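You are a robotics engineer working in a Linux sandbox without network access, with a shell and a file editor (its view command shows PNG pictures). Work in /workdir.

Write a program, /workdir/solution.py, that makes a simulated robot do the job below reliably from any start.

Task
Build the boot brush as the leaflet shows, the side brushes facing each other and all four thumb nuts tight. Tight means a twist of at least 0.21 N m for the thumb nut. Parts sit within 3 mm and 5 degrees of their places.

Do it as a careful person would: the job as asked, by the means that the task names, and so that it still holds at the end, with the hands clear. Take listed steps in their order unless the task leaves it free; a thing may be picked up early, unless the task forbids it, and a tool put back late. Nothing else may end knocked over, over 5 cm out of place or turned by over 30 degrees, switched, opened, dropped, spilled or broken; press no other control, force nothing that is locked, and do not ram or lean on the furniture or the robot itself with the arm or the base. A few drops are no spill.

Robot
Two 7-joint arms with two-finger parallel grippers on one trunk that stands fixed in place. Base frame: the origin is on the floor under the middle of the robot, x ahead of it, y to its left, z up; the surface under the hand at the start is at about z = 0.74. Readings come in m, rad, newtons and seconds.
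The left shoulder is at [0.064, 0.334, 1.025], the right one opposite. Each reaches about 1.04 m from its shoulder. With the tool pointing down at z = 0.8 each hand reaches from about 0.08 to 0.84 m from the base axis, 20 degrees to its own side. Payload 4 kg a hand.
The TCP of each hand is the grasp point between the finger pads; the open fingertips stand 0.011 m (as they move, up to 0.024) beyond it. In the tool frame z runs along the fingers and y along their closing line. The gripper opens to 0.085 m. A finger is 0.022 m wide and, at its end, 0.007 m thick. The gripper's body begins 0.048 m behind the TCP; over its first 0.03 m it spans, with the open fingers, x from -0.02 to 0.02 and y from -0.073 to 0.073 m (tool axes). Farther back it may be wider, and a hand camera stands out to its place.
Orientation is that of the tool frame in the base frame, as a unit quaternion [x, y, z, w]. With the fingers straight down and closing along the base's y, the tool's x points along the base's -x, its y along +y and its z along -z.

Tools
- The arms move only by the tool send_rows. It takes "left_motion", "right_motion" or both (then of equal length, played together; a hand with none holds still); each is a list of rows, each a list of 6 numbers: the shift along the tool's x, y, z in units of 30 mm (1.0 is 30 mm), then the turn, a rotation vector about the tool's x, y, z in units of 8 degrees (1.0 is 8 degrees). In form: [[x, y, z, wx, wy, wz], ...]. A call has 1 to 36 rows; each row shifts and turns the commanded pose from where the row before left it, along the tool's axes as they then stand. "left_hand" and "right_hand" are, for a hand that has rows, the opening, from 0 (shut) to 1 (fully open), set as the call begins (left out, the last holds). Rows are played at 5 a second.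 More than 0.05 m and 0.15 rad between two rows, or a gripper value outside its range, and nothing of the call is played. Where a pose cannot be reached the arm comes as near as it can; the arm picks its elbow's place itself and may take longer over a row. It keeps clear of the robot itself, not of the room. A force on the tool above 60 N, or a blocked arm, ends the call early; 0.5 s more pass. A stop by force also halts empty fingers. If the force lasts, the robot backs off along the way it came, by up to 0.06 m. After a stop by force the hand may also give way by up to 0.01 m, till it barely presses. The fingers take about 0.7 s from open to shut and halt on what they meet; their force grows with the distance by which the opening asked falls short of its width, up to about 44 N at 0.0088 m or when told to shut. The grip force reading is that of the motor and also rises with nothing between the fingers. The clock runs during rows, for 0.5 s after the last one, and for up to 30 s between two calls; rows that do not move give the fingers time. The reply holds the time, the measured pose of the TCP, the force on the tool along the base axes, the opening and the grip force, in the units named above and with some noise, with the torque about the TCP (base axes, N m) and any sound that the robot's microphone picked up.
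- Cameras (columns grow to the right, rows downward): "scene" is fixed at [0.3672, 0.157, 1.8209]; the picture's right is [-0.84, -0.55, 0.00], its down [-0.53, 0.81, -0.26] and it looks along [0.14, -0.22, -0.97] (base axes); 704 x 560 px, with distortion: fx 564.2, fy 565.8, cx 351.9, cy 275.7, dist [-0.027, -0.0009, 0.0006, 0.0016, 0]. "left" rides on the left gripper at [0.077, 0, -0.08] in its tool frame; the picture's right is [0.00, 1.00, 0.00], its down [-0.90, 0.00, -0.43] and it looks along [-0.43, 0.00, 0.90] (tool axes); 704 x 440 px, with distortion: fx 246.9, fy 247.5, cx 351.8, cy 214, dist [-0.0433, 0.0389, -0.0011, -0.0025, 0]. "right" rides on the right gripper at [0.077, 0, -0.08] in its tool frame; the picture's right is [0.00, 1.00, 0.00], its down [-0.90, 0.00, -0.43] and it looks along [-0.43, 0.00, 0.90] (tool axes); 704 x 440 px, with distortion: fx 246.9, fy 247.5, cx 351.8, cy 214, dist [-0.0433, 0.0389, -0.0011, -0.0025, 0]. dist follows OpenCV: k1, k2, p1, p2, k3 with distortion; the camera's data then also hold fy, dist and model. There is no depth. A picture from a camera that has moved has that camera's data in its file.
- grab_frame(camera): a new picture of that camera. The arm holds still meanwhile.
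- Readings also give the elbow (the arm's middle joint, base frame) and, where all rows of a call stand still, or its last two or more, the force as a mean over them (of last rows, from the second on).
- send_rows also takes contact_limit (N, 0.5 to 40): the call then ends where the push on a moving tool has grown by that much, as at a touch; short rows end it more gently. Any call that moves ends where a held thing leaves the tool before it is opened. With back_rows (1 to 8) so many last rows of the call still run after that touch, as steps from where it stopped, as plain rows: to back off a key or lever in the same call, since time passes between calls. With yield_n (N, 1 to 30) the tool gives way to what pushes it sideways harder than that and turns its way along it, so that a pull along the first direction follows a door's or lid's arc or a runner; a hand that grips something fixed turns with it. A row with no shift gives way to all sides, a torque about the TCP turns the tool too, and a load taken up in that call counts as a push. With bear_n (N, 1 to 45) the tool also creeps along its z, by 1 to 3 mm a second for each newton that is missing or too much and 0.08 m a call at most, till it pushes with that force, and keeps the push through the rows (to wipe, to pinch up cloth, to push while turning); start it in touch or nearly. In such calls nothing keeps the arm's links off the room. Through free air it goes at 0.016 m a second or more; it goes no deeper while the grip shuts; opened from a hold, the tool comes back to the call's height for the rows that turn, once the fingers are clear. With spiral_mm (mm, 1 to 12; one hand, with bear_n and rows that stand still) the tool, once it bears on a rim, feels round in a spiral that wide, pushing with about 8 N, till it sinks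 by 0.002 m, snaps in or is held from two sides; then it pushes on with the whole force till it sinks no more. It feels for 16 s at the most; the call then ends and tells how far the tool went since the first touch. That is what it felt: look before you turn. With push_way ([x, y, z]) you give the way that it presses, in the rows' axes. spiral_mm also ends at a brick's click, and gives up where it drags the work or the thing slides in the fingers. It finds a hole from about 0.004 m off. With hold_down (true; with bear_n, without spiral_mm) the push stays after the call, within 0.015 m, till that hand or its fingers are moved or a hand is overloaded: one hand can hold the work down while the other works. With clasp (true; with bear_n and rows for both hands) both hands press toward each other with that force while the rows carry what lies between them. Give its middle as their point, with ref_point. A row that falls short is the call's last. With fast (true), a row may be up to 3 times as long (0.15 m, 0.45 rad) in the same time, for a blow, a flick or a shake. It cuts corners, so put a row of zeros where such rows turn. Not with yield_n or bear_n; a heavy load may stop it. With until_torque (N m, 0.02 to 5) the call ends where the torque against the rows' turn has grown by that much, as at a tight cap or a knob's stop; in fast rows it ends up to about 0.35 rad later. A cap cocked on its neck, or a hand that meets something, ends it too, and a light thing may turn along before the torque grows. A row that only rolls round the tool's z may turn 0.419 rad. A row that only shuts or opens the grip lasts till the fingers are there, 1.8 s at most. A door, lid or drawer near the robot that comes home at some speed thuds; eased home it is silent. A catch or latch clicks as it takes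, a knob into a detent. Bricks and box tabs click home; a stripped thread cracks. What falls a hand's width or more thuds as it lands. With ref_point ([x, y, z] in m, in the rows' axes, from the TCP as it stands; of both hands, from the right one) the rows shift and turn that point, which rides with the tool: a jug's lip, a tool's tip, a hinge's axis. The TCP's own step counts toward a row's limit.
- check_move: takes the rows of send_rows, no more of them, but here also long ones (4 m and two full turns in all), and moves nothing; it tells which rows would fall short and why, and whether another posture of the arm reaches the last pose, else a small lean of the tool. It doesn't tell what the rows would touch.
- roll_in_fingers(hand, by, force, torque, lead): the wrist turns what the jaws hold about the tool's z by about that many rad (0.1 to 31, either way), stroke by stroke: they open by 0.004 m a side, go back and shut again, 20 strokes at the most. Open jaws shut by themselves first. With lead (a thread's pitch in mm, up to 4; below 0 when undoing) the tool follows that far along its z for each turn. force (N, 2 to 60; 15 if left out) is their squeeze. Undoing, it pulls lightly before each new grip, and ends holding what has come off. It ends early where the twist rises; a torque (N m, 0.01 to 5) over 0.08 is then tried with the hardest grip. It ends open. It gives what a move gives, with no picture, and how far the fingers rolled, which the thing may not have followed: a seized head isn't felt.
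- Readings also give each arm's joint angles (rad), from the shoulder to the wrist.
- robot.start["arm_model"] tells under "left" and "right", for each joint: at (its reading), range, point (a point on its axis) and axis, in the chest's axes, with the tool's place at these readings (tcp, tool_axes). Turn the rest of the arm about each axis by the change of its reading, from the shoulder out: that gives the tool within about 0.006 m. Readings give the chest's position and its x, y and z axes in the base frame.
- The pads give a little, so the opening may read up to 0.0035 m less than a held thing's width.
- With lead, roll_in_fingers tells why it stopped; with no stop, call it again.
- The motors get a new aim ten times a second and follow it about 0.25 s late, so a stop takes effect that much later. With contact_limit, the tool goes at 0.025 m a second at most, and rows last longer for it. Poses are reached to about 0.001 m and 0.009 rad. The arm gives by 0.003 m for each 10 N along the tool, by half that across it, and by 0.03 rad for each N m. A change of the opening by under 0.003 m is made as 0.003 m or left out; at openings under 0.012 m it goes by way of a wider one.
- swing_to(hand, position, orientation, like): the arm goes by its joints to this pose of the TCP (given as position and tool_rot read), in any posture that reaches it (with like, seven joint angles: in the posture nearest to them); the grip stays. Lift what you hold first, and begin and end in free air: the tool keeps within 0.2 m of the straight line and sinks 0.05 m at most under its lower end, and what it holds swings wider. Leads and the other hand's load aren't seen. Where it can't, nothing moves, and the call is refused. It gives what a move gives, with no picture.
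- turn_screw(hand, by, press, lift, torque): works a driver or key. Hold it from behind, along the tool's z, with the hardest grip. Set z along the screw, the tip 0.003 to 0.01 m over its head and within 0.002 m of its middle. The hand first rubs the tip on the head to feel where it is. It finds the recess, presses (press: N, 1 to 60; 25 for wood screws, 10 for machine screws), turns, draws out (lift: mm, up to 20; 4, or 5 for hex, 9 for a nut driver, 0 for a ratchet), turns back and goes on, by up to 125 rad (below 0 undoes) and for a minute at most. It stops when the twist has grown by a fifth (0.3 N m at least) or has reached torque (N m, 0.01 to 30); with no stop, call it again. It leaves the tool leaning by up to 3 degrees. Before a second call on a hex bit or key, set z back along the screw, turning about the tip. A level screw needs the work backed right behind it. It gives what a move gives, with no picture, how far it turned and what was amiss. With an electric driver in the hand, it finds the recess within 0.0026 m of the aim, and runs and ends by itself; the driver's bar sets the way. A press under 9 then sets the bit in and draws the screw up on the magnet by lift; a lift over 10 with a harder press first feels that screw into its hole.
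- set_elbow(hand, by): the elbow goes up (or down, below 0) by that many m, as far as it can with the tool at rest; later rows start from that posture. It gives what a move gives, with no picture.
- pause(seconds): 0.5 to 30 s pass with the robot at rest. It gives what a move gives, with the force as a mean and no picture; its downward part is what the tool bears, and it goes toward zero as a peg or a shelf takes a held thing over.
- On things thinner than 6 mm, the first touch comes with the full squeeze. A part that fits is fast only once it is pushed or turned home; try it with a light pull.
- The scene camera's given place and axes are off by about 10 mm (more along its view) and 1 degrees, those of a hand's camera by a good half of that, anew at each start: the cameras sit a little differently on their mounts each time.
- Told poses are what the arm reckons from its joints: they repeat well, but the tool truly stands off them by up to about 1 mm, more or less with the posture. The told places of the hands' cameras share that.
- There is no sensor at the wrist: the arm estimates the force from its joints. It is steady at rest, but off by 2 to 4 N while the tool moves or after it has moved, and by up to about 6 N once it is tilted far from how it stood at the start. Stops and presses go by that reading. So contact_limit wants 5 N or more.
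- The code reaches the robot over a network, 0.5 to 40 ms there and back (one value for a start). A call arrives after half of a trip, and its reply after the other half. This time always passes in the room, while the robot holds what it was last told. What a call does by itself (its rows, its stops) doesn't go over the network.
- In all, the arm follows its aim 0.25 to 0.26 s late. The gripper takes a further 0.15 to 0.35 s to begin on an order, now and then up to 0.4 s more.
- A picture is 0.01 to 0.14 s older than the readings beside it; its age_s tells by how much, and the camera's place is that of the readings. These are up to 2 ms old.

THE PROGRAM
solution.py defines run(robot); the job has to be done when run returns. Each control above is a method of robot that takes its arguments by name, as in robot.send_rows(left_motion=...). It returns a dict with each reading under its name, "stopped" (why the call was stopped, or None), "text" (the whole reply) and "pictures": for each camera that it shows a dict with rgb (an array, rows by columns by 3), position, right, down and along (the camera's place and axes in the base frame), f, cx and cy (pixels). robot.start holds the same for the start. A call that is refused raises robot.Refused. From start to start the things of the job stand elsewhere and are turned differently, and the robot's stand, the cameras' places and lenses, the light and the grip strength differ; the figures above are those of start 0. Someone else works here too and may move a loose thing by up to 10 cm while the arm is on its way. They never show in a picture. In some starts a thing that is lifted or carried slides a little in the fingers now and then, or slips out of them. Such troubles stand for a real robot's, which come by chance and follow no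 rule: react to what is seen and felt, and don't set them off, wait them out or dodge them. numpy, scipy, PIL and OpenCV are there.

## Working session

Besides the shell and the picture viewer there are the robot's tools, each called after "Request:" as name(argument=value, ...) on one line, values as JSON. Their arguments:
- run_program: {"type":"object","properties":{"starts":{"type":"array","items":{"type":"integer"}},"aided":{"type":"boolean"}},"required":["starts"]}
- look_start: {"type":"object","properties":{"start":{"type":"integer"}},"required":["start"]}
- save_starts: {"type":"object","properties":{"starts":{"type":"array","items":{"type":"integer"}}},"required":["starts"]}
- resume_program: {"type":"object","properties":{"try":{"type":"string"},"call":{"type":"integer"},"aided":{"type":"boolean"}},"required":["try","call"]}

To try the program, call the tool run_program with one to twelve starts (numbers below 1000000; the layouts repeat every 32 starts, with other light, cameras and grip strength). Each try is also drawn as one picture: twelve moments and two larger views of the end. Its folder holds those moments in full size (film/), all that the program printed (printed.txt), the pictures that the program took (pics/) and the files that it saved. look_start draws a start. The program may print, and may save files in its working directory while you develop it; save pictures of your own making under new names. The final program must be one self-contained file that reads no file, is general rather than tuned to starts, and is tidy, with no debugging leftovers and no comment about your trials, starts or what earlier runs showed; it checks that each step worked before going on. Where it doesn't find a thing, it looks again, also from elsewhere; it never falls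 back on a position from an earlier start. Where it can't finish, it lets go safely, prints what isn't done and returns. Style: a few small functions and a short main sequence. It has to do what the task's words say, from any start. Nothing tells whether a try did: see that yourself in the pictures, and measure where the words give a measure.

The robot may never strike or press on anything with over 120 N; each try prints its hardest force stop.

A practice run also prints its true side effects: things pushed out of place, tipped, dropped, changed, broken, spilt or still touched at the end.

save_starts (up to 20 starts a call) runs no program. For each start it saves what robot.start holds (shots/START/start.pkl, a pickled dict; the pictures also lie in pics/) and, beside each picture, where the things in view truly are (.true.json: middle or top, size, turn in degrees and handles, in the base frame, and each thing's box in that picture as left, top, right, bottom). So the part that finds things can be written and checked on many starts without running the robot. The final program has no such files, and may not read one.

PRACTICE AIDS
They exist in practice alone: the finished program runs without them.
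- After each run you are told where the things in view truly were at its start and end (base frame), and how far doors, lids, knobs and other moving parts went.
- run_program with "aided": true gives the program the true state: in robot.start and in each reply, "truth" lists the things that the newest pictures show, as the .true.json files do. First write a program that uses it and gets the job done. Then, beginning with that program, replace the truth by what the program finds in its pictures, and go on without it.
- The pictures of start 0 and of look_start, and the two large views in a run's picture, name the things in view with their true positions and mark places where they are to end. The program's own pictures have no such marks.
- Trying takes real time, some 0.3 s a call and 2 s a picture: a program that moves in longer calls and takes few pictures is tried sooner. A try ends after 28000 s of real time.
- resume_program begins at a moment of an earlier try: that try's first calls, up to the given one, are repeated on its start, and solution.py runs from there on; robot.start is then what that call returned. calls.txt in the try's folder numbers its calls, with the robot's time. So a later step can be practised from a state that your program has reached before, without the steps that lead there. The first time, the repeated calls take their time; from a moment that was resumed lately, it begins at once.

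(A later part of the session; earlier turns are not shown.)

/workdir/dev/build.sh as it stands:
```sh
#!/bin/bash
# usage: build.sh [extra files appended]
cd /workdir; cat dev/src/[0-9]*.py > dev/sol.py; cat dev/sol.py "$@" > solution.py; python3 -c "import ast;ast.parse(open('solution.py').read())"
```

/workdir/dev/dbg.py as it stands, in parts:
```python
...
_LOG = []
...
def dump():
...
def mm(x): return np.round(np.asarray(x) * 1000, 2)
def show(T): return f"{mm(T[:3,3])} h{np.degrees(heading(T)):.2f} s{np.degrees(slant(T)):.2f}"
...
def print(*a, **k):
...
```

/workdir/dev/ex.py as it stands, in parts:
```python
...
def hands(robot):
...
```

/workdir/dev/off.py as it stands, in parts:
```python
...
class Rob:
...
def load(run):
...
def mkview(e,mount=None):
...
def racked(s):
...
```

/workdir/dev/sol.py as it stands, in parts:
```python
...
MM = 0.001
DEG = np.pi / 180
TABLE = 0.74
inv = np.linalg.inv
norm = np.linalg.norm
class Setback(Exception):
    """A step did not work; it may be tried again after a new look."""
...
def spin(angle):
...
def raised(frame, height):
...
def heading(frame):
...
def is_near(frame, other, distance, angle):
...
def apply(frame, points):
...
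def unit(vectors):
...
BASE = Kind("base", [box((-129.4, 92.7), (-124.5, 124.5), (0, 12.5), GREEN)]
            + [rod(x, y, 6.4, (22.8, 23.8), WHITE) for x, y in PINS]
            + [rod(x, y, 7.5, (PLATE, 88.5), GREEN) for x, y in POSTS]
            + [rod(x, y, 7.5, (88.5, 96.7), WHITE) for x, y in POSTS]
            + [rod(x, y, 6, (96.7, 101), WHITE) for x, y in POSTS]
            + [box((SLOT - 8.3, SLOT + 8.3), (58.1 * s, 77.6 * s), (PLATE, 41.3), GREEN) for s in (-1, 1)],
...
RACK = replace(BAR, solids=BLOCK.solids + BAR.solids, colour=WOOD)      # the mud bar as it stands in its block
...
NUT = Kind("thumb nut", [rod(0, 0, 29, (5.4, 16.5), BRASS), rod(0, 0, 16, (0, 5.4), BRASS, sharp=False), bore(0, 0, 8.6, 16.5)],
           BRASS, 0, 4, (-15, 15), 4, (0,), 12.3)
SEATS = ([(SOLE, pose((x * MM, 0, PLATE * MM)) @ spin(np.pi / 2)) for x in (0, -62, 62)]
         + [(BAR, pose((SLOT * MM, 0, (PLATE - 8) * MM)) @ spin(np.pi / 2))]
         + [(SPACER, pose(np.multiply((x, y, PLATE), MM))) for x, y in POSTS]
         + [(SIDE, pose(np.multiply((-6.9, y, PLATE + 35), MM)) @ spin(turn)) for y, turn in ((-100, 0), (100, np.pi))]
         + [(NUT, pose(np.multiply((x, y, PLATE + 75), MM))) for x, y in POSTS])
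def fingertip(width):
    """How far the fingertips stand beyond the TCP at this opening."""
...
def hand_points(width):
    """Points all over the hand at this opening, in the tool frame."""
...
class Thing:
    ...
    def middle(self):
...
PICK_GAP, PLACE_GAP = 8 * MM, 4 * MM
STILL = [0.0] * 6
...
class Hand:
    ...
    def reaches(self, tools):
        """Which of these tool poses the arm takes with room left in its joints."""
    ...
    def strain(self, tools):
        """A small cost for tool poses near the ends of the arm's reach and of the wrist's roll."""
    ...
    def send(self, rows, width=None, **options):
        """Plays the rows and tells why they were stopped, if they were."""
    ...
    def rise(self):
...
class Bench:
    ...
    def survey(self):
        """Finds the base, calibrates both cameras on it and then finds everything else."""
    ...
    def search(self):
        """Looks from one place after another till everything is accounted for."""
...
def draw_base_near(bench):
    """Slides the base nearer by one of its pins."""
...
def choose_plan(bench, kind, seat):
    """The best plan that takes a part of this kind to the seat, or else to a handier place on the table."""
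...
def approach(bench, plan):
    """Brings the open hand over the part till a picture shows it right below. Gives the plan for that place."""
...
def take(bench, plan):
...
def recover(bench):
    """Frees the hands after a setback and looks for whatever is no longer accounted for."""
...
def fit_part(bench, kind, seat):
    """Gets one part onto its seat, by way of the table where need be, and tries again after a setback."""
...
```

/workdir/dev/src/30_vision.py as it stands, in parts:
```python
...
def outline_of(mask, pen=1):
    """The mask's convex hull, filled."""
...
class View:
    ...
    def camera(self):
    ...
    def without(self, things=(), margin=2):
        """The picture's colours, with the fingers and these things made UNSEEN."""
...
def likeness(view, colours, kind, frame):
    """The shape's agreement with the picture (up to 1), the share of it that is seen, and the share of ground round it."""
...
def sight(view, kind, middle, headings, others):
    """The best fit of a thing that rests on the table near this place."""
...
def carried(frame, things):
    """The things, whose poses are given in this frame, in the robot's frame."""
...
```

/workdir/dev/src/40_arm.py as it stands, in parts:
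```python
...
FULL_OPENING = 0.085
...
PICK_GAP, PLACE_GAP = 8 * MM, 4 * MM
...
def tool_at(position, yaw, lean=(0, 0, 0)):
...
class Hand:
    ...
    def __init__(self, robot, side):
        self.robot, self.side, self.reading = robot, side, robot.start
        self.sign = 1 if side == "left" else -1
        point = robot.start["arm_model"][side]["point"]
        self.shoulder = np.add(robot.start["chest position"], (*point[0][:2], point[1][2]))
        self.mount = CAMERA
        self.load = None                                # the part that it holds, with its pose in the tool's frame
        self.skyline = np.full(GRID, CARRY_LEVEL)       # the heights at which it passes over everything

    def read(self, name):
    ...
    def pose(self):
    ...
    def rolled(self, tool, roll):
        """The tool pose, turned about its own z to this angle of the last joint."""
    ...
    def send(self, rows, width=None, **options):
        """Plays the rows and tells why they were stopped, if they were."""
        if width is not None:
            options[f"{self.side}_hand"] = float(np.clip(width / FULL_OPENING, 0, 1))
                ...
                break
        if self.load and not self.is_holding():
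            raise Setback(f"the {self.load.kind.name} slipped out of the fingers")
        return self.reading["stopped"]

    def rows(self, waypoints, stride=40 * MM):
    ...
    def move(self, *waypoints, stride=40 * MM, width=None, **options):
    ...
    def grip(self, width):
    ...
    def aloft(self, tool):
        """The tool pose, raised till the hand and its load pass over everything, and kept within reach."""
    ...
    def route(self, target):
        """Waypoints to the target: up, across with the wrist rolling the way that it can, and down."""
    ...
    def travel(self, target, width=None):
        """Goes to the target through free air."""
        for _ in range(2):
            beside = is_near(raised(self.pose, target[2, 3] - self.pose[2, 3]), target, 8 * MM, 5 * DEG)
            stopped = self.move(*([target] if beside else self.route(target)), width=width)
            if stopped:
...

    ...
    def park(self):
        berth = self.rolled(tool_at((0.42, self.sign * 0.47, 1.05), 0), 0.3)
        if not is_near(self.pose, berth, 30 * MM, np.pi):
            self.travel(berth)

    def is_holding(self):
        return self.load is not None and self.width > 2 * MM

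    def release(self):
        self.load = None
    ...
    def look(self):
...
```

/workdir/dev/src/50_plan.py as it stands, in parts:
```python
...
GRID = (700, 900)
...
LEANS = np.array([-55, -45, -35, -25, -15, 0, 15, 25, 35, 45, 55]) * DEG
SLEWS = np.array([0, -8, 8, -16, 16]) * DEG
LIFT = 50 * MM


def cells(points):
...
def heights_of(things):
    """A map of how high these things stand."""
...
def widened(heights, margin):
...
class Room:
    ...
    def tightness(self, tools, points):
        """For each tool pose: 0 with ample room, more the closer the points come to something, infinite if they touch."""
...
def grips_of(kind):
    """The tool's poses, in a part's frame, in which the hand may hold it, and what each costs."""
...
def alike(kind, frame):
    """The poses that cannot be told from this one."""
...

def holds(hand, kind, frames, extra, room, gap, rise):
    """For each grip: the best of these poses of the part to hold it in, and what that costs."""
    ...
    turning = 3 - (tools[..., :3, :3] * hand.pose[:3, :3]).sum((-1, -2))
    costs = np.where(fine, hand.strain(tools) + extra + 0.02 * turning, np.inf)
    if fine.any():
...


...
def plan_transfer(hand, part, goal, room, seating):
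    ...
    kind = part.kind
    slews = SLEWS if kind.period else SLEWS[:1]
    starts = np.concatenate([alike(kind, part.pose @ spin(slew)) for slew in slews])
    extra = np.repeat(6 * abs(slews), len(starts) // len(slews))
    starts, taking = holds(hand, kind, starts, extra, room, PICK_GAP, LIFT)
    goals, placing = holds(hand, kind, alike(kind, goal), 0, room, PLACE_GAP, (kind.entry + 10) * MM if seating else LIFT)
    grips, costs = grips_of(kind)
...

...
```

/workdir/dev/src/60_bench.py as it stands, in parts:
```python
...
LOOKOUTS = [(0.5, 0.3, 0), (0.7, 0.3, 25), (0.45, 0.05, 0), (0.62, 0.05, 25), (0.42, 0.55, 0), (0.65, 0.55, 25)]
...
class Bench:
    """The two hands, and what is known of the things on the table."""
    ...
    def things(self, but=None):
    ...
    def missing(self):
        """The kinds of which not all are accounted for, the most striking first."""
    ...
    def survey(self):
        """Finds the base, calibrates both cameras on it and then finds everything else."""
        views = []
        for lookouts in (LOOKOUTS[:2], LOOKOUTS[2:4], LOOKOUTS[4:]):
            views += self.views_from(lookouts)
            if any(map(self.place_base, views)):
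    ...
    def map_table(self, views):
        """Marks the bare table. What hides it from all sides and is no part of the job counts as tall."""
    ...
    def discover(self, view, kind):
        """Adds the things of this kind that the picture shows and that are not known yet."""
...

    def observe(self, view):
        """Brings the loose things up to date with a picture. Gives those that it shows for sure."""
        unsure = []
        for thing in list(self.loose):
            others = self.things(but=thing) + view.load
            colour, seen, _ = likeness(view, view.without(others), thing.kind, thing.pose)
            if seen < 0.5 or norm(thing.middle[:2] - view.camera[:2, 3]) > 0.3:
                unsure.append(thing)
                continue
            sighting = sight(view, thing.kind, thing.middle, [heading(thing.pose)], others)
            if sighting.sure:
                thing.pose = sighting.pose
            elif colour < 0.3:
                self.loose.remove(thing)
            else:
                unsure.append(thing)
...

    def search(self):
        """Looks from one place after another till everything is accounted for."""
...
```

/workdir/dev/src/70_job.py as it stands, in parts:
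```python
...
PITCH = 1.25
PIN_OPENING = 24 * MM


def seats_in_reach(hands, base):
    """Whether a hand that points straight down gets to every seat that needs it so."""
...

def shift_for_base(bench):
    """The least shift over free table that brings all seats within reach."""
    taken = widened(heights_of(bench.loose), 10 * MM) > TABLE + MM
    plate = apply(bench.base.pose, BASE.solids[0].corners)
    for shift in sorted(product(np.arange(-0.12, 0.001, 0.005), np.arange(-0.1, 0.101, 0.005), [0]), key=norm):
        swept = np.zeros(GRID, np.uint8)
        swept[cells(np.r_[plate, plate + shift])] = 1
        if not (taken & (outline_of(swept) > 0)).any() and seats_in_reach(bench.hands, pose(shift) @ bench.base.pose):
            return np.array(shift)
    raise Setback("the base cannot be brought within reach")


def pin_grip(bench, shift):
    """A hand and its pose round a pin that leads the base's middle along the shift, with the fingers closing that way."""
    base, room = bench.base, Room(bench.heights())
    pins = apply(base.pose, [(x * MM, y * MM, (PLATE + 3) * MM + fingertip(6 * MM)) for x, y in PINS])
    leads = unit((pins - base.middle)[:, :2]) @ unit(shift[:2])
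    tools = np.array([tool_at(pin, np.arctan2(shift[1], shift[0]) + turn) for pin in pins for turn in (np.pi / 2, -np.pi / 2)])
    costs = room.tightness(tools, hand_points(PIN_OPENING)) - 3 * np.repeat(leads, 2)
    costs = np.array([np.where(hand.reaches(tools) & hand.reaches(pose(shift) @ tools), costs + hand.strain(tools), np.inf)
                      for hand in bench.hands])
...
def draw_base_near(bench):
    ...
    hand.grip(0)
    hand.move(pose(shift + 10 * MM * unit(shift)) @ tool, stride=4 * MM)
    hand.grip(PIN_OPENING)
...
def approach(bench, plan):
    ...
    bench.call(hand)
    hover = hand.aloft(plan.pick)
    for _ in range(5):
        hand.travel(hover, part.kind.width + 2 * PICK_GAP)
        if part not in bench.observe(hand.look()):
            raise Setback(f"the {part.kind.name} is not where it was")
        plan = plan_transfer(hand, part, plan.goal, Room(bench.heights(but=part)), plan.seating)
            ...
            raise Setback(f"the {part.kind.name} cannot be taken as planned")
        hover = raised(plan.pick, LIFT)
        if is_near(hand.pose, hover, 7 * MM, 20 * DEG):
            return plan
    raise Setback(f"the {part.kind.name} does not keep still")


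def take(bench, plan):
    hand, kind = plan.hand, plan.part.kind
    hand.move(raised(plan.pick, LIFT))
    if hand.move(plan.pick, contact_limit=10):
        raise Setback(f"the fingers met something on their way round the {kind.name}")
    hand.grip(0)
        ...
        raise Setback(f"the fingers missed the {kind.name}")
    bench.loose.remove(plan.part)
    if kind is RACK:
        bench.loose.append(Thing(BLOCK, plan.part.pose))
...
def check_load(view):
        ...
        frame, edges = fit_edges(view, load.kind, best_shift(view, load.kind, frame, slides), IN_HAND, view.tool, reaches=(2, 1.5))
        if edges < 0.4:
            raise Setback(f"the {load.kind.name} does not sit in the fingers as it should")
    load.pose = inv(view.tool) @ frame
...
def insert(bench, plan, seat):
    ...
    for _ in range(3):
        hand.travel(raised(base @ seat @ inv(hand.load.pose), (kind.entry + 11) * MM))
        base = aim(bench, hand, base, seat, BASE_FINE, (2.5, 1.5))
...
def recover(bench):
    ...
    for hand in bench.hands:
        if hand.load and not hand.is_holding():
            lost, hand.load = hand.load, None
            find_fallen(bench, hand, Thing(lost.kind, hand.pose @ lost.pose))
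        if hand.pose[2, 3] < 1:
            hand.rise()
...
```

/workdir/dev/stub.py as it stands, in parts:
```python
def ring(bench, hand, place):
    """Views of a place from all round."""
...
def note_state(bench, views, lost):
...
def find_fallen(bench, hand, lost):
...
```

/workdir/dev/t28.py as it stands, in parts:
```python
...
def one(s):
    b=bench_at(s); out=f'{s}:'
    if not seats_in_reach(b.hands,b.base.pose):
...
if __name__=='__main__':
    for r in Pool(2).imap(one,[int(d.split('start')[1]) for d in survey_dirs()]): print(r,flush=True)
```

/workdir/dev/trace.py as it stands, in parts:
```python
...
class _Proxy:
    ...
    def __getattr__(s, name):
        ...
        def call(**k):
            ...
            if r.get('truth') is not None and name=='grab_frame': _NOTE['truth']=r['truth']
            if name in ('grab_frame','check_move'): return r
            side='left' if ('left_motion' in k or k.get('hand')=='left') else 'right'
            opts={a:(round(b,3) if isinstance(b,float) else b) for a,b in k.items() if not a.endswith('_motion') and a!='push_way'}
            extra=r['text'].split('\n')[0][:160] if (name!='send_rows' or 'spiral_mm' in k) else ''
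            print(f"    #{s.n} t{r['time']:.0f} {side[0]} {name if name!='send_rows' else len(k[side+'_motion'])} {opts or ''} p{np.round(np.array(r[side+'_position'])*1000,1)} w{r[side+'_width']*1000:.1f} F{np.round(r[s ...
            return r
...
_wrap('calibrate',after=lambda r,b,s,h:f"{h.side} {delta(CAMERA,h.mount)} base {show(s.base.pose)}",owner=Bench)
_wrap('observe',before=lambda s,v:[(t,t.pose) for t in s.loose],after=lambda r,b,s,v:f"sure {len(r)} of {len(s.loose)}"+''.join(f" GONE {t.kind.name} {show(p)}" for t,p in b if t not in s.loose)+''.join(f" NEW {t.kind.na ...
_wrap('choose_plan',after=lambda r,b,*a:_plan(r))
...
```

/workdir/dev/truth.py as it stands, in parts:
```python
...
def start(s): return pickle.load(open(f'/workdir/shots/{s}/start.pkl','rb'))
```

```bash
cd /workdir; for d in runs/022_*; do echo -n "${d: -3}: "; grep -E "^== [a-z]+ |press_down \[|spiral" $d/log.txt | sed -E 's/^== (..).*/| \1/; s/.*above (.*)/\1/; s/.*spiral.*/S/' | tr '\n' ' '; echo; done; tail -32 runs/022_start215/log.txt | cut -c1-330 | head -22; grep -h check_seat runs/022*/log.txt | awk '{print}' | sed -E 's/.*true-est \[(.*)\] yaw.*tilt (.*)/\1 \2/' | awk '{if ($1*$1+$2*$2>4 || $3*$3>2 || $4>1) print}'
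```

```text
212: | so -0.9 | so -3.6 | so -0.6 | mu 
213: | so 
214: | so -0.9 | so -1.0 | so -1.8 | mu 
215: | so -1.5 | so 10.1 S 9.5 9.9 S 9.1 9.3 S 8.7 1.8 | so -1.0 | mu 0.2 | sp 1.3 | sp -1.0 | sp 0.9 | sp -1.0 | si 0.3 | si -0.1 | th 10.7 S 6.3 | th 7.4 | th 7.3 | th 5.6 
216: | so 
217: | so 0.0 | so 
218: | so -1.5 | so 3.1 | so 
219: | so -2.2 | so 1.9 | so 
220: | so 
221: | so -1.0 | so 
222: | so -2.1 | so -1.2 | so -2.6 | mu 5.2 | sp 0.7 | sp -0.5 | sp -1.1 | sp -1.2 | si -0.4 | si -0.5 | th 9.0 | th 
223: | so -1.2 | so -0.9 | so -4.9 | mu -0.2 | sp 0.3 | sp -0.1 | sp 0.5 | sp 1.6 | si -0.6 | si -0.1 | th 9.3 | th 6.9 | th 7.0 | th 8.1 
    #305 t1142 r 5 {'right_hand': 0.44} p[384.6   1.1 771.3] w37.8 F[-1.8 -1.5  2.9]    
    #306 t1143 r 4  p[384.6   1.8 883.2] w37.8 F[-1.9 -0.2  2.6]    
  choose_plan [v88 cpu0.1] left thumb nut at [380.   0. 740.] h30.00 s0.00 lean 0 off [-0.   0.  28.4] seating True goal [611.37 158.25 828.7 ] h168.42 s0.00 cost 0.02
    #307 t1147 r 17  p[ 419.7 -470.2 1050.2] w37.8 F[-1.8  0.6  2.1]    
    #308 t1152 l 17 {'left_hand': 0.541} p[380.1  -0.9 880.4] w46.4 F[-1.1  0.4 -1.3]    
  observe [v89 cpu0.0] sure 1 of 2
    #310 t1154 l 6 {'left_hand': 0.541} p[379.5  -0.7 818.7] w46.4 F[-0.1  0.8 -0.9]    
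  observe [v90 cpu0.0] sure 1 of 2
  approach [v90 cpu0.6] left thumb nut at [379.78  -0.91 740.  ] h30.00 s0.00 lean 0 off [ 0.  -0.  28.4] seating True goal [611.37 158.25 828.7 ] h-41.58 s0.00 cost 0.00 true-est [ 0.22 -0.09 -0.25] yaw 70.0 tilt 0
    #312 t1155 l 3  p[379.5  -0.8 818.3] w46.4 F[-0.2 -0.3 -1.2]    
    #313 t1158 l 3 {'contact_limit': 10} p[380.2  -0.6 768.3] w46.4 F[-0.4 -0.2 -1.3]    
    #314 t1160 l 5 {'left_hand': 0.0} p[380.3  -0.7 768.5] w29.1 F[-0.1  0.  -0.9]    
    #315 t1163 l 13  p[611.  159.1 899.1] w29.1 F[-0.8 -0.3 -2.9]    
  check_load [v91 cpu0.4] thumb nut slid(tool axes) [-1.12  0.09  1.  ] [ 0.01  0.02 -0.  ] edges 0.73 true-est [0.88 0.22 1.05] yaw 89.0 tilt 0
  refit_base [v91 cpu0.0] seat moved [-0.73 -0.19  0.79] [-0.05  0.02 -0.07] edges 0.9
    #317 t1164 l 2  p[610.9 157.8 881.8] w29.1 F[-0.4  0.4 -2.6]    
  check_load [v92 cpu0.4] thumb nut slid(tool axes) [-0.03  0.03 -0.  ] [0.02 0.03 0.  ] edges 0.77 true-est [ 1.   -0.46  1.35] yaw 89.0 tilt 0
  refit_base [v92 cpu0.0] seat moved [-0.09  0.4  -0.31] [0.   0.02 0.02] edges 0.87
    #319 t1166 l 2  p[612.1 157.9 879. ] w29.1 F[ 0.3  0.1 -1.9]    
    #320 t1168 l 12 {'contact_limit': 8} p[611.6 158.4 864.2] w28.8 F[ 0.6  0.  -1.1] STOP stopped in row 8 (left hand): the force on the too   
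  press_down [v92 cpu0.0] above 5.6
    #321 t1170 l 5 {'left_hand': 0.433} p[612.5 158.2 864.2] w37.1 F[ 0.8  0.  -2.1]    
-1.38  1.81 -0.08 0
-1.99  1.57 -1.91 0
```

```bash
cd /workdir; grep -h -E "roll_in" runs/022_start2{15,22,23}/log.txt | sed -E "s/\{.*\}//" | cut -c1-170; cat runs/022_start215/printed.txt | head; grep -h -B3 -A1 "above -4.9" runs/022_start223/log.txt | cut -c1-170; grep -B8 -A1 "^Setback: the thumb" runs/022_start222/log.txt | cut -c1-170;  grep -B6 -A1 "^Setback: the sole brush slipped" runs/022_start221/log.txt | cut -c1-170; grep -B5 -A1 "^Setback: the left arm was" runs/022_start218/log.txt | cut -c1-170
```

```text
    #251 t580 r roll_in_fingers  p[503.9 -47.8 862.9] w44.5 F[-1.4  0.   2. ]   16.057 
    #252 t652 r roll_in_fingers  p[503.3 -48.2 860.5] w44.5 F[0.7 0.7 2.4]   15.708 
    #253 t701 r roll_in_fingers  p[503.7 -48.2 859.7] w44.5 F[-0.8 -0.3  2.6] STOP the twist at the wrist rose to the torque asked fo  6.301 
    #271 t789 r roll_in_fingers  p[491.9 151.6 861.1] w44.5 F[-0.8 -0.4  2.9]   15.533 
    #272 t848 r roll_in_fingers  p[491.6 151.7 859.4] w44.5 F[0.7 0.6 2.6]   12.566 
    #273 t911 r roll_in_fingers  p[492.3 151.7 858.9] w44.5 F[-0.9 -1.8  1.8] STOP the twist at the wrist rose to the torque asked fo  9.652 
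    #291 t997 r roll_in_fingers  p[623.5 -40.7 862.2] w44.5 F[-1.7  0.3  3.6]   15.708 
    #292 t1070 r roll_in_fingers  p[623.5 -41.  858.5] w44.5 F[-2.  -0.1  1.5]   15.708 
    #293 t1120 r roll_in_fingers  p[623.4 -41.2 857.5] w44.5 F[-1.3 -1.5  2.5] STOP the twist at the wrist rose to the torque asked fo  6.51 
    #323 t1234 l roll_in_fingers  p[610.1 159.6 862.1] w44.5 F[ 0.   0.3 -1.2]   15.359 
    #324 t1294 l roll_in_fingers  p[610.1 159.3 859.8] w44.5 F[ 1.  -0.3  0. ]   12.566 
    #325 t1358 l roll_in_fingers  p[611.  158.3 858.1] w44.5 F[ 0.2  0.8 -0.4] STOP the twist at the wrist rose to the torque asked fo  9.652 
    #240 t528 r roll_in_fingers  p[687.2 -12.1 861.7] w44.4 F[-0.8 -0.1  0.9]   15.533 
    #241 t588 r roll_in_fingers  p[687.6 -12.1 859.5] w44.0 F[-0.4 -1.8 -0.3]   12.566 
    #242 t653 r roll_in_fingers  p[687.5 -11.6 858.4] w44.4 F[ 0.  -0.4  0.6] STOP the twist at the wrist rose to the torque asked fo  9.652 
    #253 t504 r roll_in_fingers  p[559.5 133.6 862.5] w44.6 F[ 0.7  0.2 -0.9]   15.184 
    #254 t564 r roll_in_fingers  p[558.7 132.6 860.1] w44.6 F[ 2.   1.  -0.9]   12.566 
    #255 t628 r roll_in_fingers  p[558.6 132.6 858.6] w43.6 F[ 1.6  0.5 -1.1] STOP the twist at the wrist rose to the torque asked fo  10.088 
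    #273 t718 r roll_in_fingers  p[560.  -67.2 861.1] w44.9 F[-0.1  0.4  0.4]   15.882 
    #274 t778 r roll_in_fingers  p[559.7 -67.3 859.1] w44.9 F[ 1.2  0.  -0.7]   12.566 
    #275 t840 r roll_in_fingers  p[560.9 -67.4 857.3] w44.6 F[ 0.  -1.1 -0.6] STOP the twist at the wrist rose to the torque asked fo  9.652 
    #293 t931 r roll_in_fingers  p[438.7 132.4 862.5] w44.9 F[ 2.2 -0.6 -1.3]   15.184 
    #294 t991 r roll_in_fingers  p[438.8 132.  860.7] w44.6 F[ 1.8  0.  -0.4]   12.566 
    #295 t1056 r roll_in_fingers  p[438.7 132.3 858.4] w44.6 F[ 0.8  0.7 -0.9] STOP the twist at the wrist rose to the torque asked fo  10.088 
    #325 t1174 l roll_in_fingers  p[439.7 -67.1 860.3] w45.2 F[-2.9 -0.7  1.4]   15.708 
    #326 t1235 l roll_in_fingers  p[439.7 -66.7 858.1] w45.2 F[-1.4 -0.8  0. ]   12.566 
    #327 t1302 l roll_in_fingers  p[439.8 -66.7 856.5] w44.9 F[-1.8 -0.6  0. ]   10.612 
    #328 t1314 l roll_in_fingers  p[440.7 -66.2 856.7] w44.9 F[-3.  -2.1  0.9] STOP the twist at the wrist rose to the torque asked fo  0.192 
  refit_base [v41 cpu0.0] seat moved [ 0.16 -0.08  0.59] [ 0.03 -0.01  0.01] edges 0.91
    #111 t194 l 2  p[429.6  49.3 803.2] w36.0 F[-2.2  0.7  2.2]    
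    #112 t196 l 11 {'contact_limit': 16} p[430.3  48.4 780. ] w36.0 F[-3.7  1.1 10.8]    
  press_down [v41 cpu0.0] above -4.9
    #113 t199 l 5 {'left_hand': 0.518} p[430.2  48.4 780. ] w44.6 F[-2.8 -1.   0.6]    
  observe [v78 cpu0.0] sure 2 of 4
    #247 t660 r 3 {'right_hand': 0.541} p[ 467.  -320.5  818.4] w47.2 F[-0.1  0.4  0.5]    
  observe [v79 cpu0.0] sure 2 of 4
  approach [v79 cpu0.6] right thumb nut at [ 466.2  -320.28  740.  ] h0.00 s0.00 lean 0 off [ 0.  -0.  28.4] seating True goal [489.11  11.87 828.7 ] h38.33 s0.00 cost 0.
    #249 t661 r 2  p[ 466.4 -319.7  818.4] w47.2 F[-0.2  0.9  0. ]    
    #250 t664 r 3 {'contact_limit': 10} p[ 464.8 -320.8  768.2] w47.2 F[-0.3 -0.1  0.7]    
    #251 t666 r 5 {'right_hand': 0.0} p[ 465.4 -320.3  768.2] w30.0 F[-0.1 -0.6  0.2]    
    #252 t668 r 15  p[ 478.7 -119.9  894.7] w0.0 F[ 0.1 -2.5  0.5] STOP stopped in row 10 (right hand): the held thing lef   
Setback: the thumb nut slipped out of the fingers.
== recover
  observe [v25 cpu0.1] sure 1 of 13
  approach [v25 cpu0.6] right sole brush at [482.32 207.92 740.  ] h106.83 s0.00 lean 0 off [-0.    0.   26.78] seating True goal [ 489.11 -103.77  753.7 ] h-100.64 s0.00
    #64 t134 r 2  p[481.8 208.5 816.3] w52.4 F[0.6 0.2 2. ]    
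    #65 t137 r 3 {'contact_limit': 10} p[482.5 207.6 767. ] w52.4 F[-0.5 -0.4  0.9]    
    #66 t139 r 5 {'right_hand': 0.0} p[482.3 207.6 767.2] w36.1 F[-0.5 -0.1  1. ]    
    #67 t140 r 14  p[484.  127.6 883.2] w0.0 F[ 0.6 -2.1 -0.3] STOP stopped in row 6 (right hand): the held thing left   
Setback: the sole brush slipped out of the fingers.
== recover
  approach [v30 cpu0.8] left sole brush at [552.31 304.21 740.  ] h65.08 s0.00 lean 0 off [-0.    0.   26.78] seating True goal [587.33  47.54 753.7 ] h172.23 s0.00 cost 
    #81 t163 l 2  p[552.3 303.5 816.6] w52.0 F[ 0.7 -0.3 -1.1]    
    #82 t165 l 3 {'contact_limit': 10} p[552.2 304.3 767. ] w52.0 F[-0.4  0.   1.7]    
    #83 t167 l 5 {'left_hand': 0.0} p[552.3 304.2 767.4] w36.0 F[-0.6 -0.2  1.8]    
    #84 t170 l 15  p[583.3  79.  882.1] w11.2 F[0.6 0.  0.6] STOP stopped in row 12 (left hand): the held thing left   
Setback: the left arm was stopped on its way: stopped in row 12 (left hand): the held thing left the tool; the commanded pose is now the measured one.
== recover
```

```bash
cd /workdir; python3 - <<'E'
def sub(p,a,b,cnt=1):
    s=open(p).read(); assert a in s,(p,a); open(p,'w').write(s.replace(a,b,cnt))
A='dev/src/40_arm.py'
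sub(A,'''        if self.load and not self.is_holding():
            raise Setback(f"the {self.load.kind.name} slipped out of the fingers")
        return self.reading["stopped"]
''','''        stopped = self.reading["stopped"]
        if self.load and stopped:
            self.reading = self.robot.pause(seconds=0.8)
        if self.load and self.width < 2 * MM:
            self.lost, self.load = carried(self.pose, [self.load])[0], None
            raise Setback(f"the {self.lost.kind.name} slipped out of the fingers")
        return stopped
''')
sub(A,'''    def is_holding(self):
        return self.load is not None and self.width > 2 * MM

''','')
sub(A,'''        self.skyline = np''','''        self.lost = None                                # the part that it let slip, where it was held last
        self.skyline = np''')
sub(A,'''        berth = self.rolled(tool_at((0.42, self.sign * 0.47, 1.05), 0), 0.3)
        if not is_near(self.pose, berth, 30 * MM, np.pi):
            self.travel(berth)
''','''        """Goes aside, and into the posture with the elbow up that all plans reckon with."""
        berth = self.rolled(tool_at((0.48, self.sign * 0.53, 1.05), 0), 0.3)
        if not is_near(self.pose, berth, 30 * MM, np.pi):
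            self.move(*self.route(berth))
        joints = self.read("joint angles")
        if joints[1] < 0.1 or abs(joints[2]) > 1.5 or not is_near(self.pose, berth, 30 * MM, np.pi):
            self.reading = self.robot.swing_to(hand=self.side, position=berth[:3, 3].tolist(),
                                               orientation=Rotation.from_matrix(berth[:3, :3]).as_quat().tolist(),
                                               like=[self.sign * 0.45, 0.45, 0, 1.4, 0, 1.3, 0.3])
''')
sub(A,'''            stopped = self.move(*([target] if beside else self.route(target)), width=width)''',
'''            stopped = self.move(*([target] if beside else self.route(target)), stride=(25 if self.load else 40) * MM, width=width)''')
P='dev/src/50_plan.py'
sub(P,'''SLEWS = np.array([0, -8, 8, -16, 16]) * DEG
''','')
sub(P,'''    slews = SLEWS if kind.period else SLEWS[:1]
    starts = np.concatenate([alike(kind, part.pose @ spin(slew)) for slew in slews])
    extra = np.repeat(6 * abs(slews), len(starts) // len(slews))
    starts, taking = holds(hand, kind, starts, extra, room, PICK_GAP, LIFT)
    goals, placing = holds(hand, kind, alike(kind, goal), 0, room,''','''    starts, taking = holds(hand, kind, alike(kind, part.pose), room, PICK_GAP, LIFT)
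    goals, placing = holds(hand, kind, alike(kind, goal), room,''')
sub(P,'frames, extra, room','frames, room'); sub(P,' + extra + 0.02',' + 0.02')
J='dev/src/70_job.py'
s=open(J).read(); a=s.index('def shift_for_base'); b=s.index('def pin_grip')
s=s[:a]+'''def shift_for_base(bench):
    """A small shift that brings all seats within reach, over table that is as free as can be."""
    taken = widened(heights_of(bench.loose), 6 * MM) > TABLE + MM
    plate = apply(bench.base.pose, BASE.solids[0].corners)

    def cost(shift):
        swept = np.zeros(GRID, np.uint8)
        swept[cells(np.r_[plate, plate + shift + OVERSHOOT * unit(shift)])] = 1
        return norm(shift) + MM * (taken & (outline_of(swept) > 0)).sum()

    shifts = np.array(list(product(np.arange(-0.15, 0, 0.005), np.arange(-0.1, 0.101, 0.01), [0])))
    for shift in sorted(shifts, key=cost):
        if seats_in_reach(bench.hands, pose(shift) @ bench.base.pose):
            return shift + OVERSHOOT * unit(shift)
    raise Setback("the base cannot be brought within reach")


'''+s[b:]
s=s.replace("pose(shift + 10 * MM * unit(shift)) @ tool","pose(shift) @ tool").replace("PIN_OPENING = 24 * MM\n","PIN_OPENING = 24 * MM\nOVERSHOOT = 10 * MM\n")
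s=s.replace('''    hover = hand.aloft(plan.pick)
    for _ in range(5):
        hand.travel(hover, part.kind.width + 2 * PICK_GAP)
        if part not in bench.observe(hand.look()):
            raise''','''    hover, opening = hand.aloft(plan.pick), FULL_OPENING
    for _ in range(5):
        hand.travel(hover, opening)
        bench.observe(hand.look())
        if part not in bench.loose:
            raise''').replace('''        hover = raised(plan.pick, LIFT)
        if is_near(hand.pose, hover, 7 * MM, 20 * DEG):
            return plan
''','''        hover = raised(plan.pick, LIFT)
        if is_near(hand.pose, hover, 7 * MM, 20 * DEG) and opening < FULL_OPENING:
            return plan
        opening = part.kind.width + 2 * PICK_GAP
        hand.grip(opening)
''').replace('''    hand.move(raised(plan.pick, LIFT))
    if hand.move(plan.pick''','''    hand.move(raised(plan.pick, LIFT))
    bench.loose.remove(plan.part)
    if hand.move(plan.pick''').replace('''    bench.loose.remove(plan.part)
    if kind is RACK''','''    if kind is RACK''').replace("        if edges < 0.4:\n            raise Setback(f\"the {load","        if 0 < edges < 0.4:\n            raise Setback(f\"the {load")
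s=s.replace('''        if hand.load and not hand.is_holding():
            lost, hand.load = hand.load, None
            find_fallen(bench, hand, Thing(lost.kind, hand.pose @ lost.pose))
''','''        if hand.lost:
            lost, hand.lost = hand.lost, None
            find_fallen(bench, hand, lost)
''')
open(J,'w').write(s)
B='dev/src/60_bench.py'
s=open(B).read(); a=s.index('    def observe'); b=s.index('    def search')
s=s[:a]+'''    def observe(self, view):
        """Brings the loose things up to date with a picture."""
        for thing in list(self.loose):
            others = self.things(but=thing) + view.load
            colour, seen, ground = likeness(view, view.without(others), thing.kind, thing.pose)
            if seen > 0.5 and norm(thing.middle[:2] - view.camera[:2, 3]) < 0.3:
                sighting = sight(view, thing.kind, thing.middle, [heading(thing.pose)], others)
                if sighting.sure:
                    thing.pose = sighting.pose
                elif colour < 0.35:
                    self.loose.remove(thing)
        for kind in self.missing():
            self.discover(view, kind)

'''+s[b:]
s=s.replace('''        views = []
        for lookouts in (LOOKOUTS[:2]''','''        views = []
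        self.hands[0].park()
        for lookouts in (LOOKOUTS[:2]''')
open(B,'w').write(s)
T='dev/trace.py'
sub(T,'f"sure {len(r)} of {len(s.loose)}"','f"{len(s.loose)}"')
sub(T,"if name in ('grab_frame','check_move'): return r","if name in ('grab_frame','check_move','pause'): return r")
sub(T,"if not a.endswith('_motion') and a!='push_way'}","if not a.endswith('_motion') and a not in ('push_way','position','orientation','like','hand')}")
sub(T,'''r.get('fingers rolled',''),''','''r.get('fingers rolled',''), r[side+'_joint angles'] if name=='swing_to' else '',''')
E
bash dev/build.sh; cd dev; export OMP_NUM_THREADS=1 OPENBLAS_NUM_THREADS=1; cat > t42.py <<'E'
# benches for the layouts of runs 021/022 from their recorded surveys
from off import *
from multiprocessing import Pool
def one(d):
    s=int(d.split('start')[1]); L=load(d); n=[k for k,e in enumerate(L) if 'survey' in e['where']]
    if len(L)<=len(n): return s
    M={}
    for e in L[len(n):]: M.setdefault(e['side'],e['mount'])
    M['right']=M.get('right',None)
    V=[mkview(L[k],M.get(L[k]['side'])) for k in n]
    b=Bench(Rob(start(s%32))); th=racked(s); b.base=[t for t in th if t.kind is BASE][0]; b.loose=[t for t in th if t.kind is not BASE]
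    b.map_table(V); pickle.dump((b.base.pose,[(t.kind.name,t.pose) for t in b.loose],b.table,b.foreign),open(f'/tmp/B{s}.pkl','wb')); return s,b.foreign.sum()
if __name__=='__main__': print(Pool(2).map(one,sorted(glob.glob('/workdir/runs/02[12]*'))))
E
python3 t42.py; sed -i "s#\[int(d.split('start')\[1\]) for d in survey_dirs()\]#sorted((int(d[6:-4]) for d in glob.glob('/tmp/B*.pkl')),key=lambda s:s%32)#; s#out=f'{s}:'#out=f'{s%32} {s}:'#" t28.py; python3 t28.py | sed -E 's/ (so|sp|si|th|mu)[lr]0\b( |$)/ /g; s/ (so|sp|si|th|mu)[lr]0( |$)/ /g; s/ (so|sp|si|th|mu)[lr]0( |$)/ /g'
```

```text
[(200, np.int64(32094)), (201, np.int64(27100)), (202, np.int64(24510)), (203, np.int64(26923)), (204, np.int64(23712)), (205, np.int64(23436)), (206, np.int64(24611)), (207, np.int64(26720)), (208, np.int64(24710)), 209, (210, np.int64(25767)), (211, np.int64(24590)), (212, np.int64(26124)), (213, np.int64(23418)), (214, np.int64(26813)), (215, np.int64(24919)), (216, np.int64(24700)), (217, np.int64(26098)), (218, np.int64(26568)), (219, np.int64(19397)), (220, np.int64(25615)), (221, np.int64(23695)), (222, np.int64(28730)), (223, np.int64(24514))]
1 97: drag[-15.  -0.   0.] FAIL(no mud bar is within reach) spl25 spr15 spr35 thr0* 
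2 2: drag[-30.3   48.48   0.  ] spl15 spl15 spr25 thr0* thr0* 
3 99: mul25 spr15 thr15* 
4 4: sol15* mul15 spr25 spr25 thr15* thr15* 
5 101: sol15* spl25 spr15 thr15* thr15* 
6 102: FAIL(no sole brush is within reach) spr15 spr35 
7 103: spr0 thr15* 
8 200: drag[-74.56  22.94   0.  ] FAIL(no mud bar is within reach) spl35 thr0* thr35* thr45* 
8 104: drag[-74.56  22.94   0.  ] FAIL(no mud bar is within reach) spr25 thr35* thr45* 
9 201: mul15 spr15 spl15 spr15 thr0* 
10 10: drag[-34.28  13.71   0.  ] FAIL(no sole brush is within reach) spl15 thr0* 
10 202: drag[-34.28  13.71   0.  ] FAIL(no sole brush is within reach) spl35 thr0* 
11 203: FAIL(no sole brush is within reach) spr25 thr0* 
11 107: FAIL(no sole brush is within reach) spr25 thr0* 
12 204: sol15* mul15 spr15 thr25* 
13 109: drag[-23.32  15.55   0.  ] spr15 spr15 thr15* 
13 205: drag[-23.32  15.55   0.  ] spr15 spr15 thr15* 
14 206: spr15 sir15 thr15* 
15 207: mul15 thr0 
16 112: sol25* spl15 thr25* thr15* 
16 208: sol15* spr15 thr15* thr25* 
17 17: drag[-23.32  15.55   0.  ] mul15 thl0 
18 210: spr0 sir15 
19 211: spr25 sil15 thl15* 
20 212: FAIL(no sole brush is within reach) FAIL(no side brush is within reach) 
21 213: spr0 sil15 thr15* 
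22 214: FAIL(no mud bar is within reach) thr0 thr15* 
23 215: sor25* spr15 spr35 thr15* 
23 23: sor25* spr35 thr15* 
24 120: drag[-64.4  -23.42   0.  ] sol0* sol15* FAIL(no mud bar is within reach) spr35 sir15 sir15 thr25* 
24 216: drag[-58.57 -35.14   0.  ] sol0* sol15* FAIL(no mud bar is within reach) thr0 thr25* 
25 217: sol35* sol15* spr15 thr15* 
25 121: sol15* sol15* spl15 thr15* 
26 218: spr15 thr0* 
27 123: sor35* mul15 spr35 thr0* 
27 219: sor35* mul15 spr35 thr0* 
28 220: spr25 sir15 thl45* 
29 221: spr25 sir45 
30 222: drag[-15.  -0.   0.] spr35 thr0* thr15* 
31 31: sol15* spr35 thr15* 
31 223: sol15* spl15 thr15* 
```

```bash
cd /workdir; python3 - <<'E'
def sub(p,a,b,cnt=1):
    s=open(p).read(); assert a in s,(p,a); open(p,'w').write(s.replace(a,b,cnt))
P='dev/src/50_plan.py'
sub(P,'LIFT = 50 * MM\n','SLEWS = np.array([0, -8, 8, -16, 16]) * DEG\nLIFT = 50 * MM\n')
s=open(P).read(); a=s.index('def holds(')
s=s[:a]+'''def best_tools(hand, tools, opening, room, rise, extra=0):
    """From each row of tool poses: the one that suits this hand best, and what it costs."""
    fine = hand.reaches(tools) & hand.reaches(raised(tools, rise))
    turning = 3 - (tools[..., :3, :3] * hand.pose[:3, :3]).sum((-1, -2))
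    costs = np.where(fine, hand.strain(tools) + extra + 0.02 * turning, np.inf)
    if fine.any():
        costs[fine] += room.tightness(tools[fine], hand_points(opening))
    return tools[np.arange(len(tools)), costs.argmin(1)], costs.min(1)


def takings(hand, part, room):
    """For each grip: the tool's pose as it takes the part, and the cost. The closing fingers may turn the part a little."""
    kind, grips = part.kind, grips_of(part.kind)[0]
    slews = SLEWS if kind.period else SLEWS[:1]
    tips = [pose(apply(grip, (0, 0, fingertip(kind.width) - 7 * MM))) for grip in grips]
    slewed = np.array([[tip @ spin(slew) @ inv(tip) @ grip for slew in slews] for tip, grip in zip(tips, grips)])
    frames = alike(kind, part.pose)
    tools = (frames[None, :, None] @ slewed[:, None]).reshape(len(grips), -1, 4, 4)
    return best_tools(hand, tools, kind.width + 2 * PICK_GAP, room, LIFT, np.tile(6 * abs(slews), len(frames)))


@dataclass
class Plan:
    hand: Hand
    part: Thing
    grip: np.ndarray    # the tool in the part's frame
    pick: np.ndarray    # the tool as it takes the part
    goal: np.ndarray    # the part as it is put down
    seating: bool       # whether that is on its seat or on the table
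    cost: float


def plan_transfer(hand, part, goal, room, seating):
    """The best way for this hand to take the part and put it at the goal; its cost is infinite if there is none."""
    kind = part.kind
    grips, costs = grips_of(kind)
    picks, taking = takings(hand, part, room)
    places, placing = best_tools(hand, alike(kind, goal)[None] @ grips[:, None], kind.width + 2 * PLACE_GAP, room,
                                 (kind.entry + 11) * MM if seating else LIFT)
    costs = costs + taking + placing + np.where((seating and kind is NUT) & (grips[:, 2, 2] > -0.999), np.inf, 0)
    best = costs.argmin()
    return Plan(hand, part, grips[best], picks[best], places[best] @ inv(grips[best]), seating, costs[best])


def cheapest(plans):
    return min((plan for plan in plans if plan.cost < np.inf), key=lambda plan: plan.cost, default=None)


'''
open(P,'w').write(s)
sub('dev/src/70_job.py',"(kind.entry + 10) * MM","(kind.entry + 11) * MM")
E
bash dev/build.sh; cd dev; export OMP_NUM_THREADS=1 OPENBLAS_NUM_THREADS=1; python3 t28.py | sed -E 's/ (so|sp|si|th|mu)[lr]0\b( |$)/ /g; s/ (so|sp|si|th|mu)[lr]0( |$)/ /g; s/ (so|sp|si|th|mu)[lr]0( |$)/ /g' | grep -E "FAIL|\(|mu"; python3 - <<'E'
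import pickle
L=pickle.load(open('/workdir/runs/022_start222/views.pkl','rb'))
print([t for t in L[-1]['truth'] if 'nut' in t['name']][:2])
E
```

```text
1 97: drag[-15.  -0.   0.] mul45 spl25 spr15 spr35 thr0* 
3 99: mul25 spr15 thr15* 
4 4: sol15* mul15 spr25 spr25 thr15* thr15* 
8 200: drag[-74.56  22.94   0.  ] mul45 spl35 thr0* thr35* thr45* 
8 104: drag[-74.56  22.94   0.  ] mul45 spr25 thr35* thr45* 
9 201: mul15 spr15 spl15 spr15 thr0* 
12 204: sol15* mul15 spr15 thr25* 
15 207: mul15 thr0 
17 17: drag[-23.32  15.55   0.  ] mul15 thl0 
22 214: mul25 thr0 thr15* 
24 120: drag[-64.4  -23.42   0.  ] sol0* sol15* mul35 spr35 sir15 sir15 thr25* 
24 216: drag[-58.57 -35.14   0.  ] sol0* sol15* mul35 thr0 thr25* 
27 123: sor35* mul15 spr35 thr0* 
27 219: sor35* mul15 spr35 thr0* 
[{'name': 'thumb nut', 'centre': [0.832, -0.225, 0.748], 'size': [0.03, 0.03, 0.017], 'yaw': 116.0, 'tilt': 0, 'foot_top_z': [0.74, 0.757]}, {'name': 'thumb nut', 'centre': [0.556, -0.258, 0.748], 'size': [0.03, 0.03, 0.017], 'yaw': 161.0, 'tilt': 0, 'foot_top_z': [0.74, 0.757]}]
```

```bash
cd /workdir; cat > dev/drop.py <<'E'
def tighten(hand, grip): pass
def find_fallen(bench, hand, lost):
    print("FALLEN", lost.kind.name, show(lost.pose), "base", show(bench.base.pose))
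    hand.rise()
    views = ring(bench, hand, lost.middle)
    note_state(bench, views, lost)
    name={'spacer':'post spacer'}.get(lost.kind.name,lost.kind.name)
    known=[t.middle for t in bench.things() if t.kind.name==lost.kind.name]+_DROPPED
    c=[t for v in views for t in _LOG[v.index]['truth'] if t['name']==name and all(norm(np.array(t['centre'])-k)>.008 for k in known)]
    print("   now", c[:1], mm(np.array(c[0]['centre'])-lost.middle) if c else '')
    for v in views: _LOG[v.index]['fall']['truth']=c[0] if c else None
    if c: _DROPPED.append(np.array(c[0]['centre']))
    raise Dropped()
class Dropped(Exception): pass
_DROPPED=[]
def run(robot):
    rng=np.random.default_rng(int(abs(robot.start['left_joint angles'][0])*1e3+robot.start['pictures']['left']['f']*100))
    n=[0,1,2,3,3,4,6,8,9,10,10,11][rng.integers(12)]; print("N",n)
    bench=Bench(robot); bench.survey(); bench.search()
    while not seats_in_reach(bench.hands,bench.base.pose): draw_base_near(bench)
    try:
        for kind,seat in SEATS[:n]: fit_part(bench,kind,seat)
    except Dropped: n+=1
    rest=SEATS[n:]; order=sorted(range(len(rest)),key=lambda k:([x[0] for x in rest[:k]].count(rest[k][0]),k))[:7]
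    for k in order:
        kind,seat=rest[k]
        try:
            plan=approach(bench,choose_plan(bench,kind,seat)); take(bench,plan); hand=plan.hand
            goal=raised(plan.goal@plan.grip,(kind.entry+11)*MM if plan.seating else 25*MM)
            rows=hand.rows(hand.route(goal),25*MM); cut=int(rng.uniform(.25,1.1)*len(rows))
            hand.send(rows[:cut])
            lost=carried(hand.pose,[hand.load])[0]; hand.load=None
            ahead=[[*r[:2],0,*r[3:]] for r in rows[cut:cut+3]]
            hand.send(ahead+[STILL]*8,hand.width+8*MM)
            find_fallen(bench,hand,lost)
        except Dropped: pass
        except Setback as e:
            print("Setback:",e)
            try: recover(bench)
            except Dropped: pass
E
sed -i 's/^def ring(bench, hand, place):/def ring(bench, hand, place):/' dev/stub.py; bash dev/build.sh dev/dbg.py dev/stub.py dev/drop.py dev/trace.py
```

```text
(no output)
```

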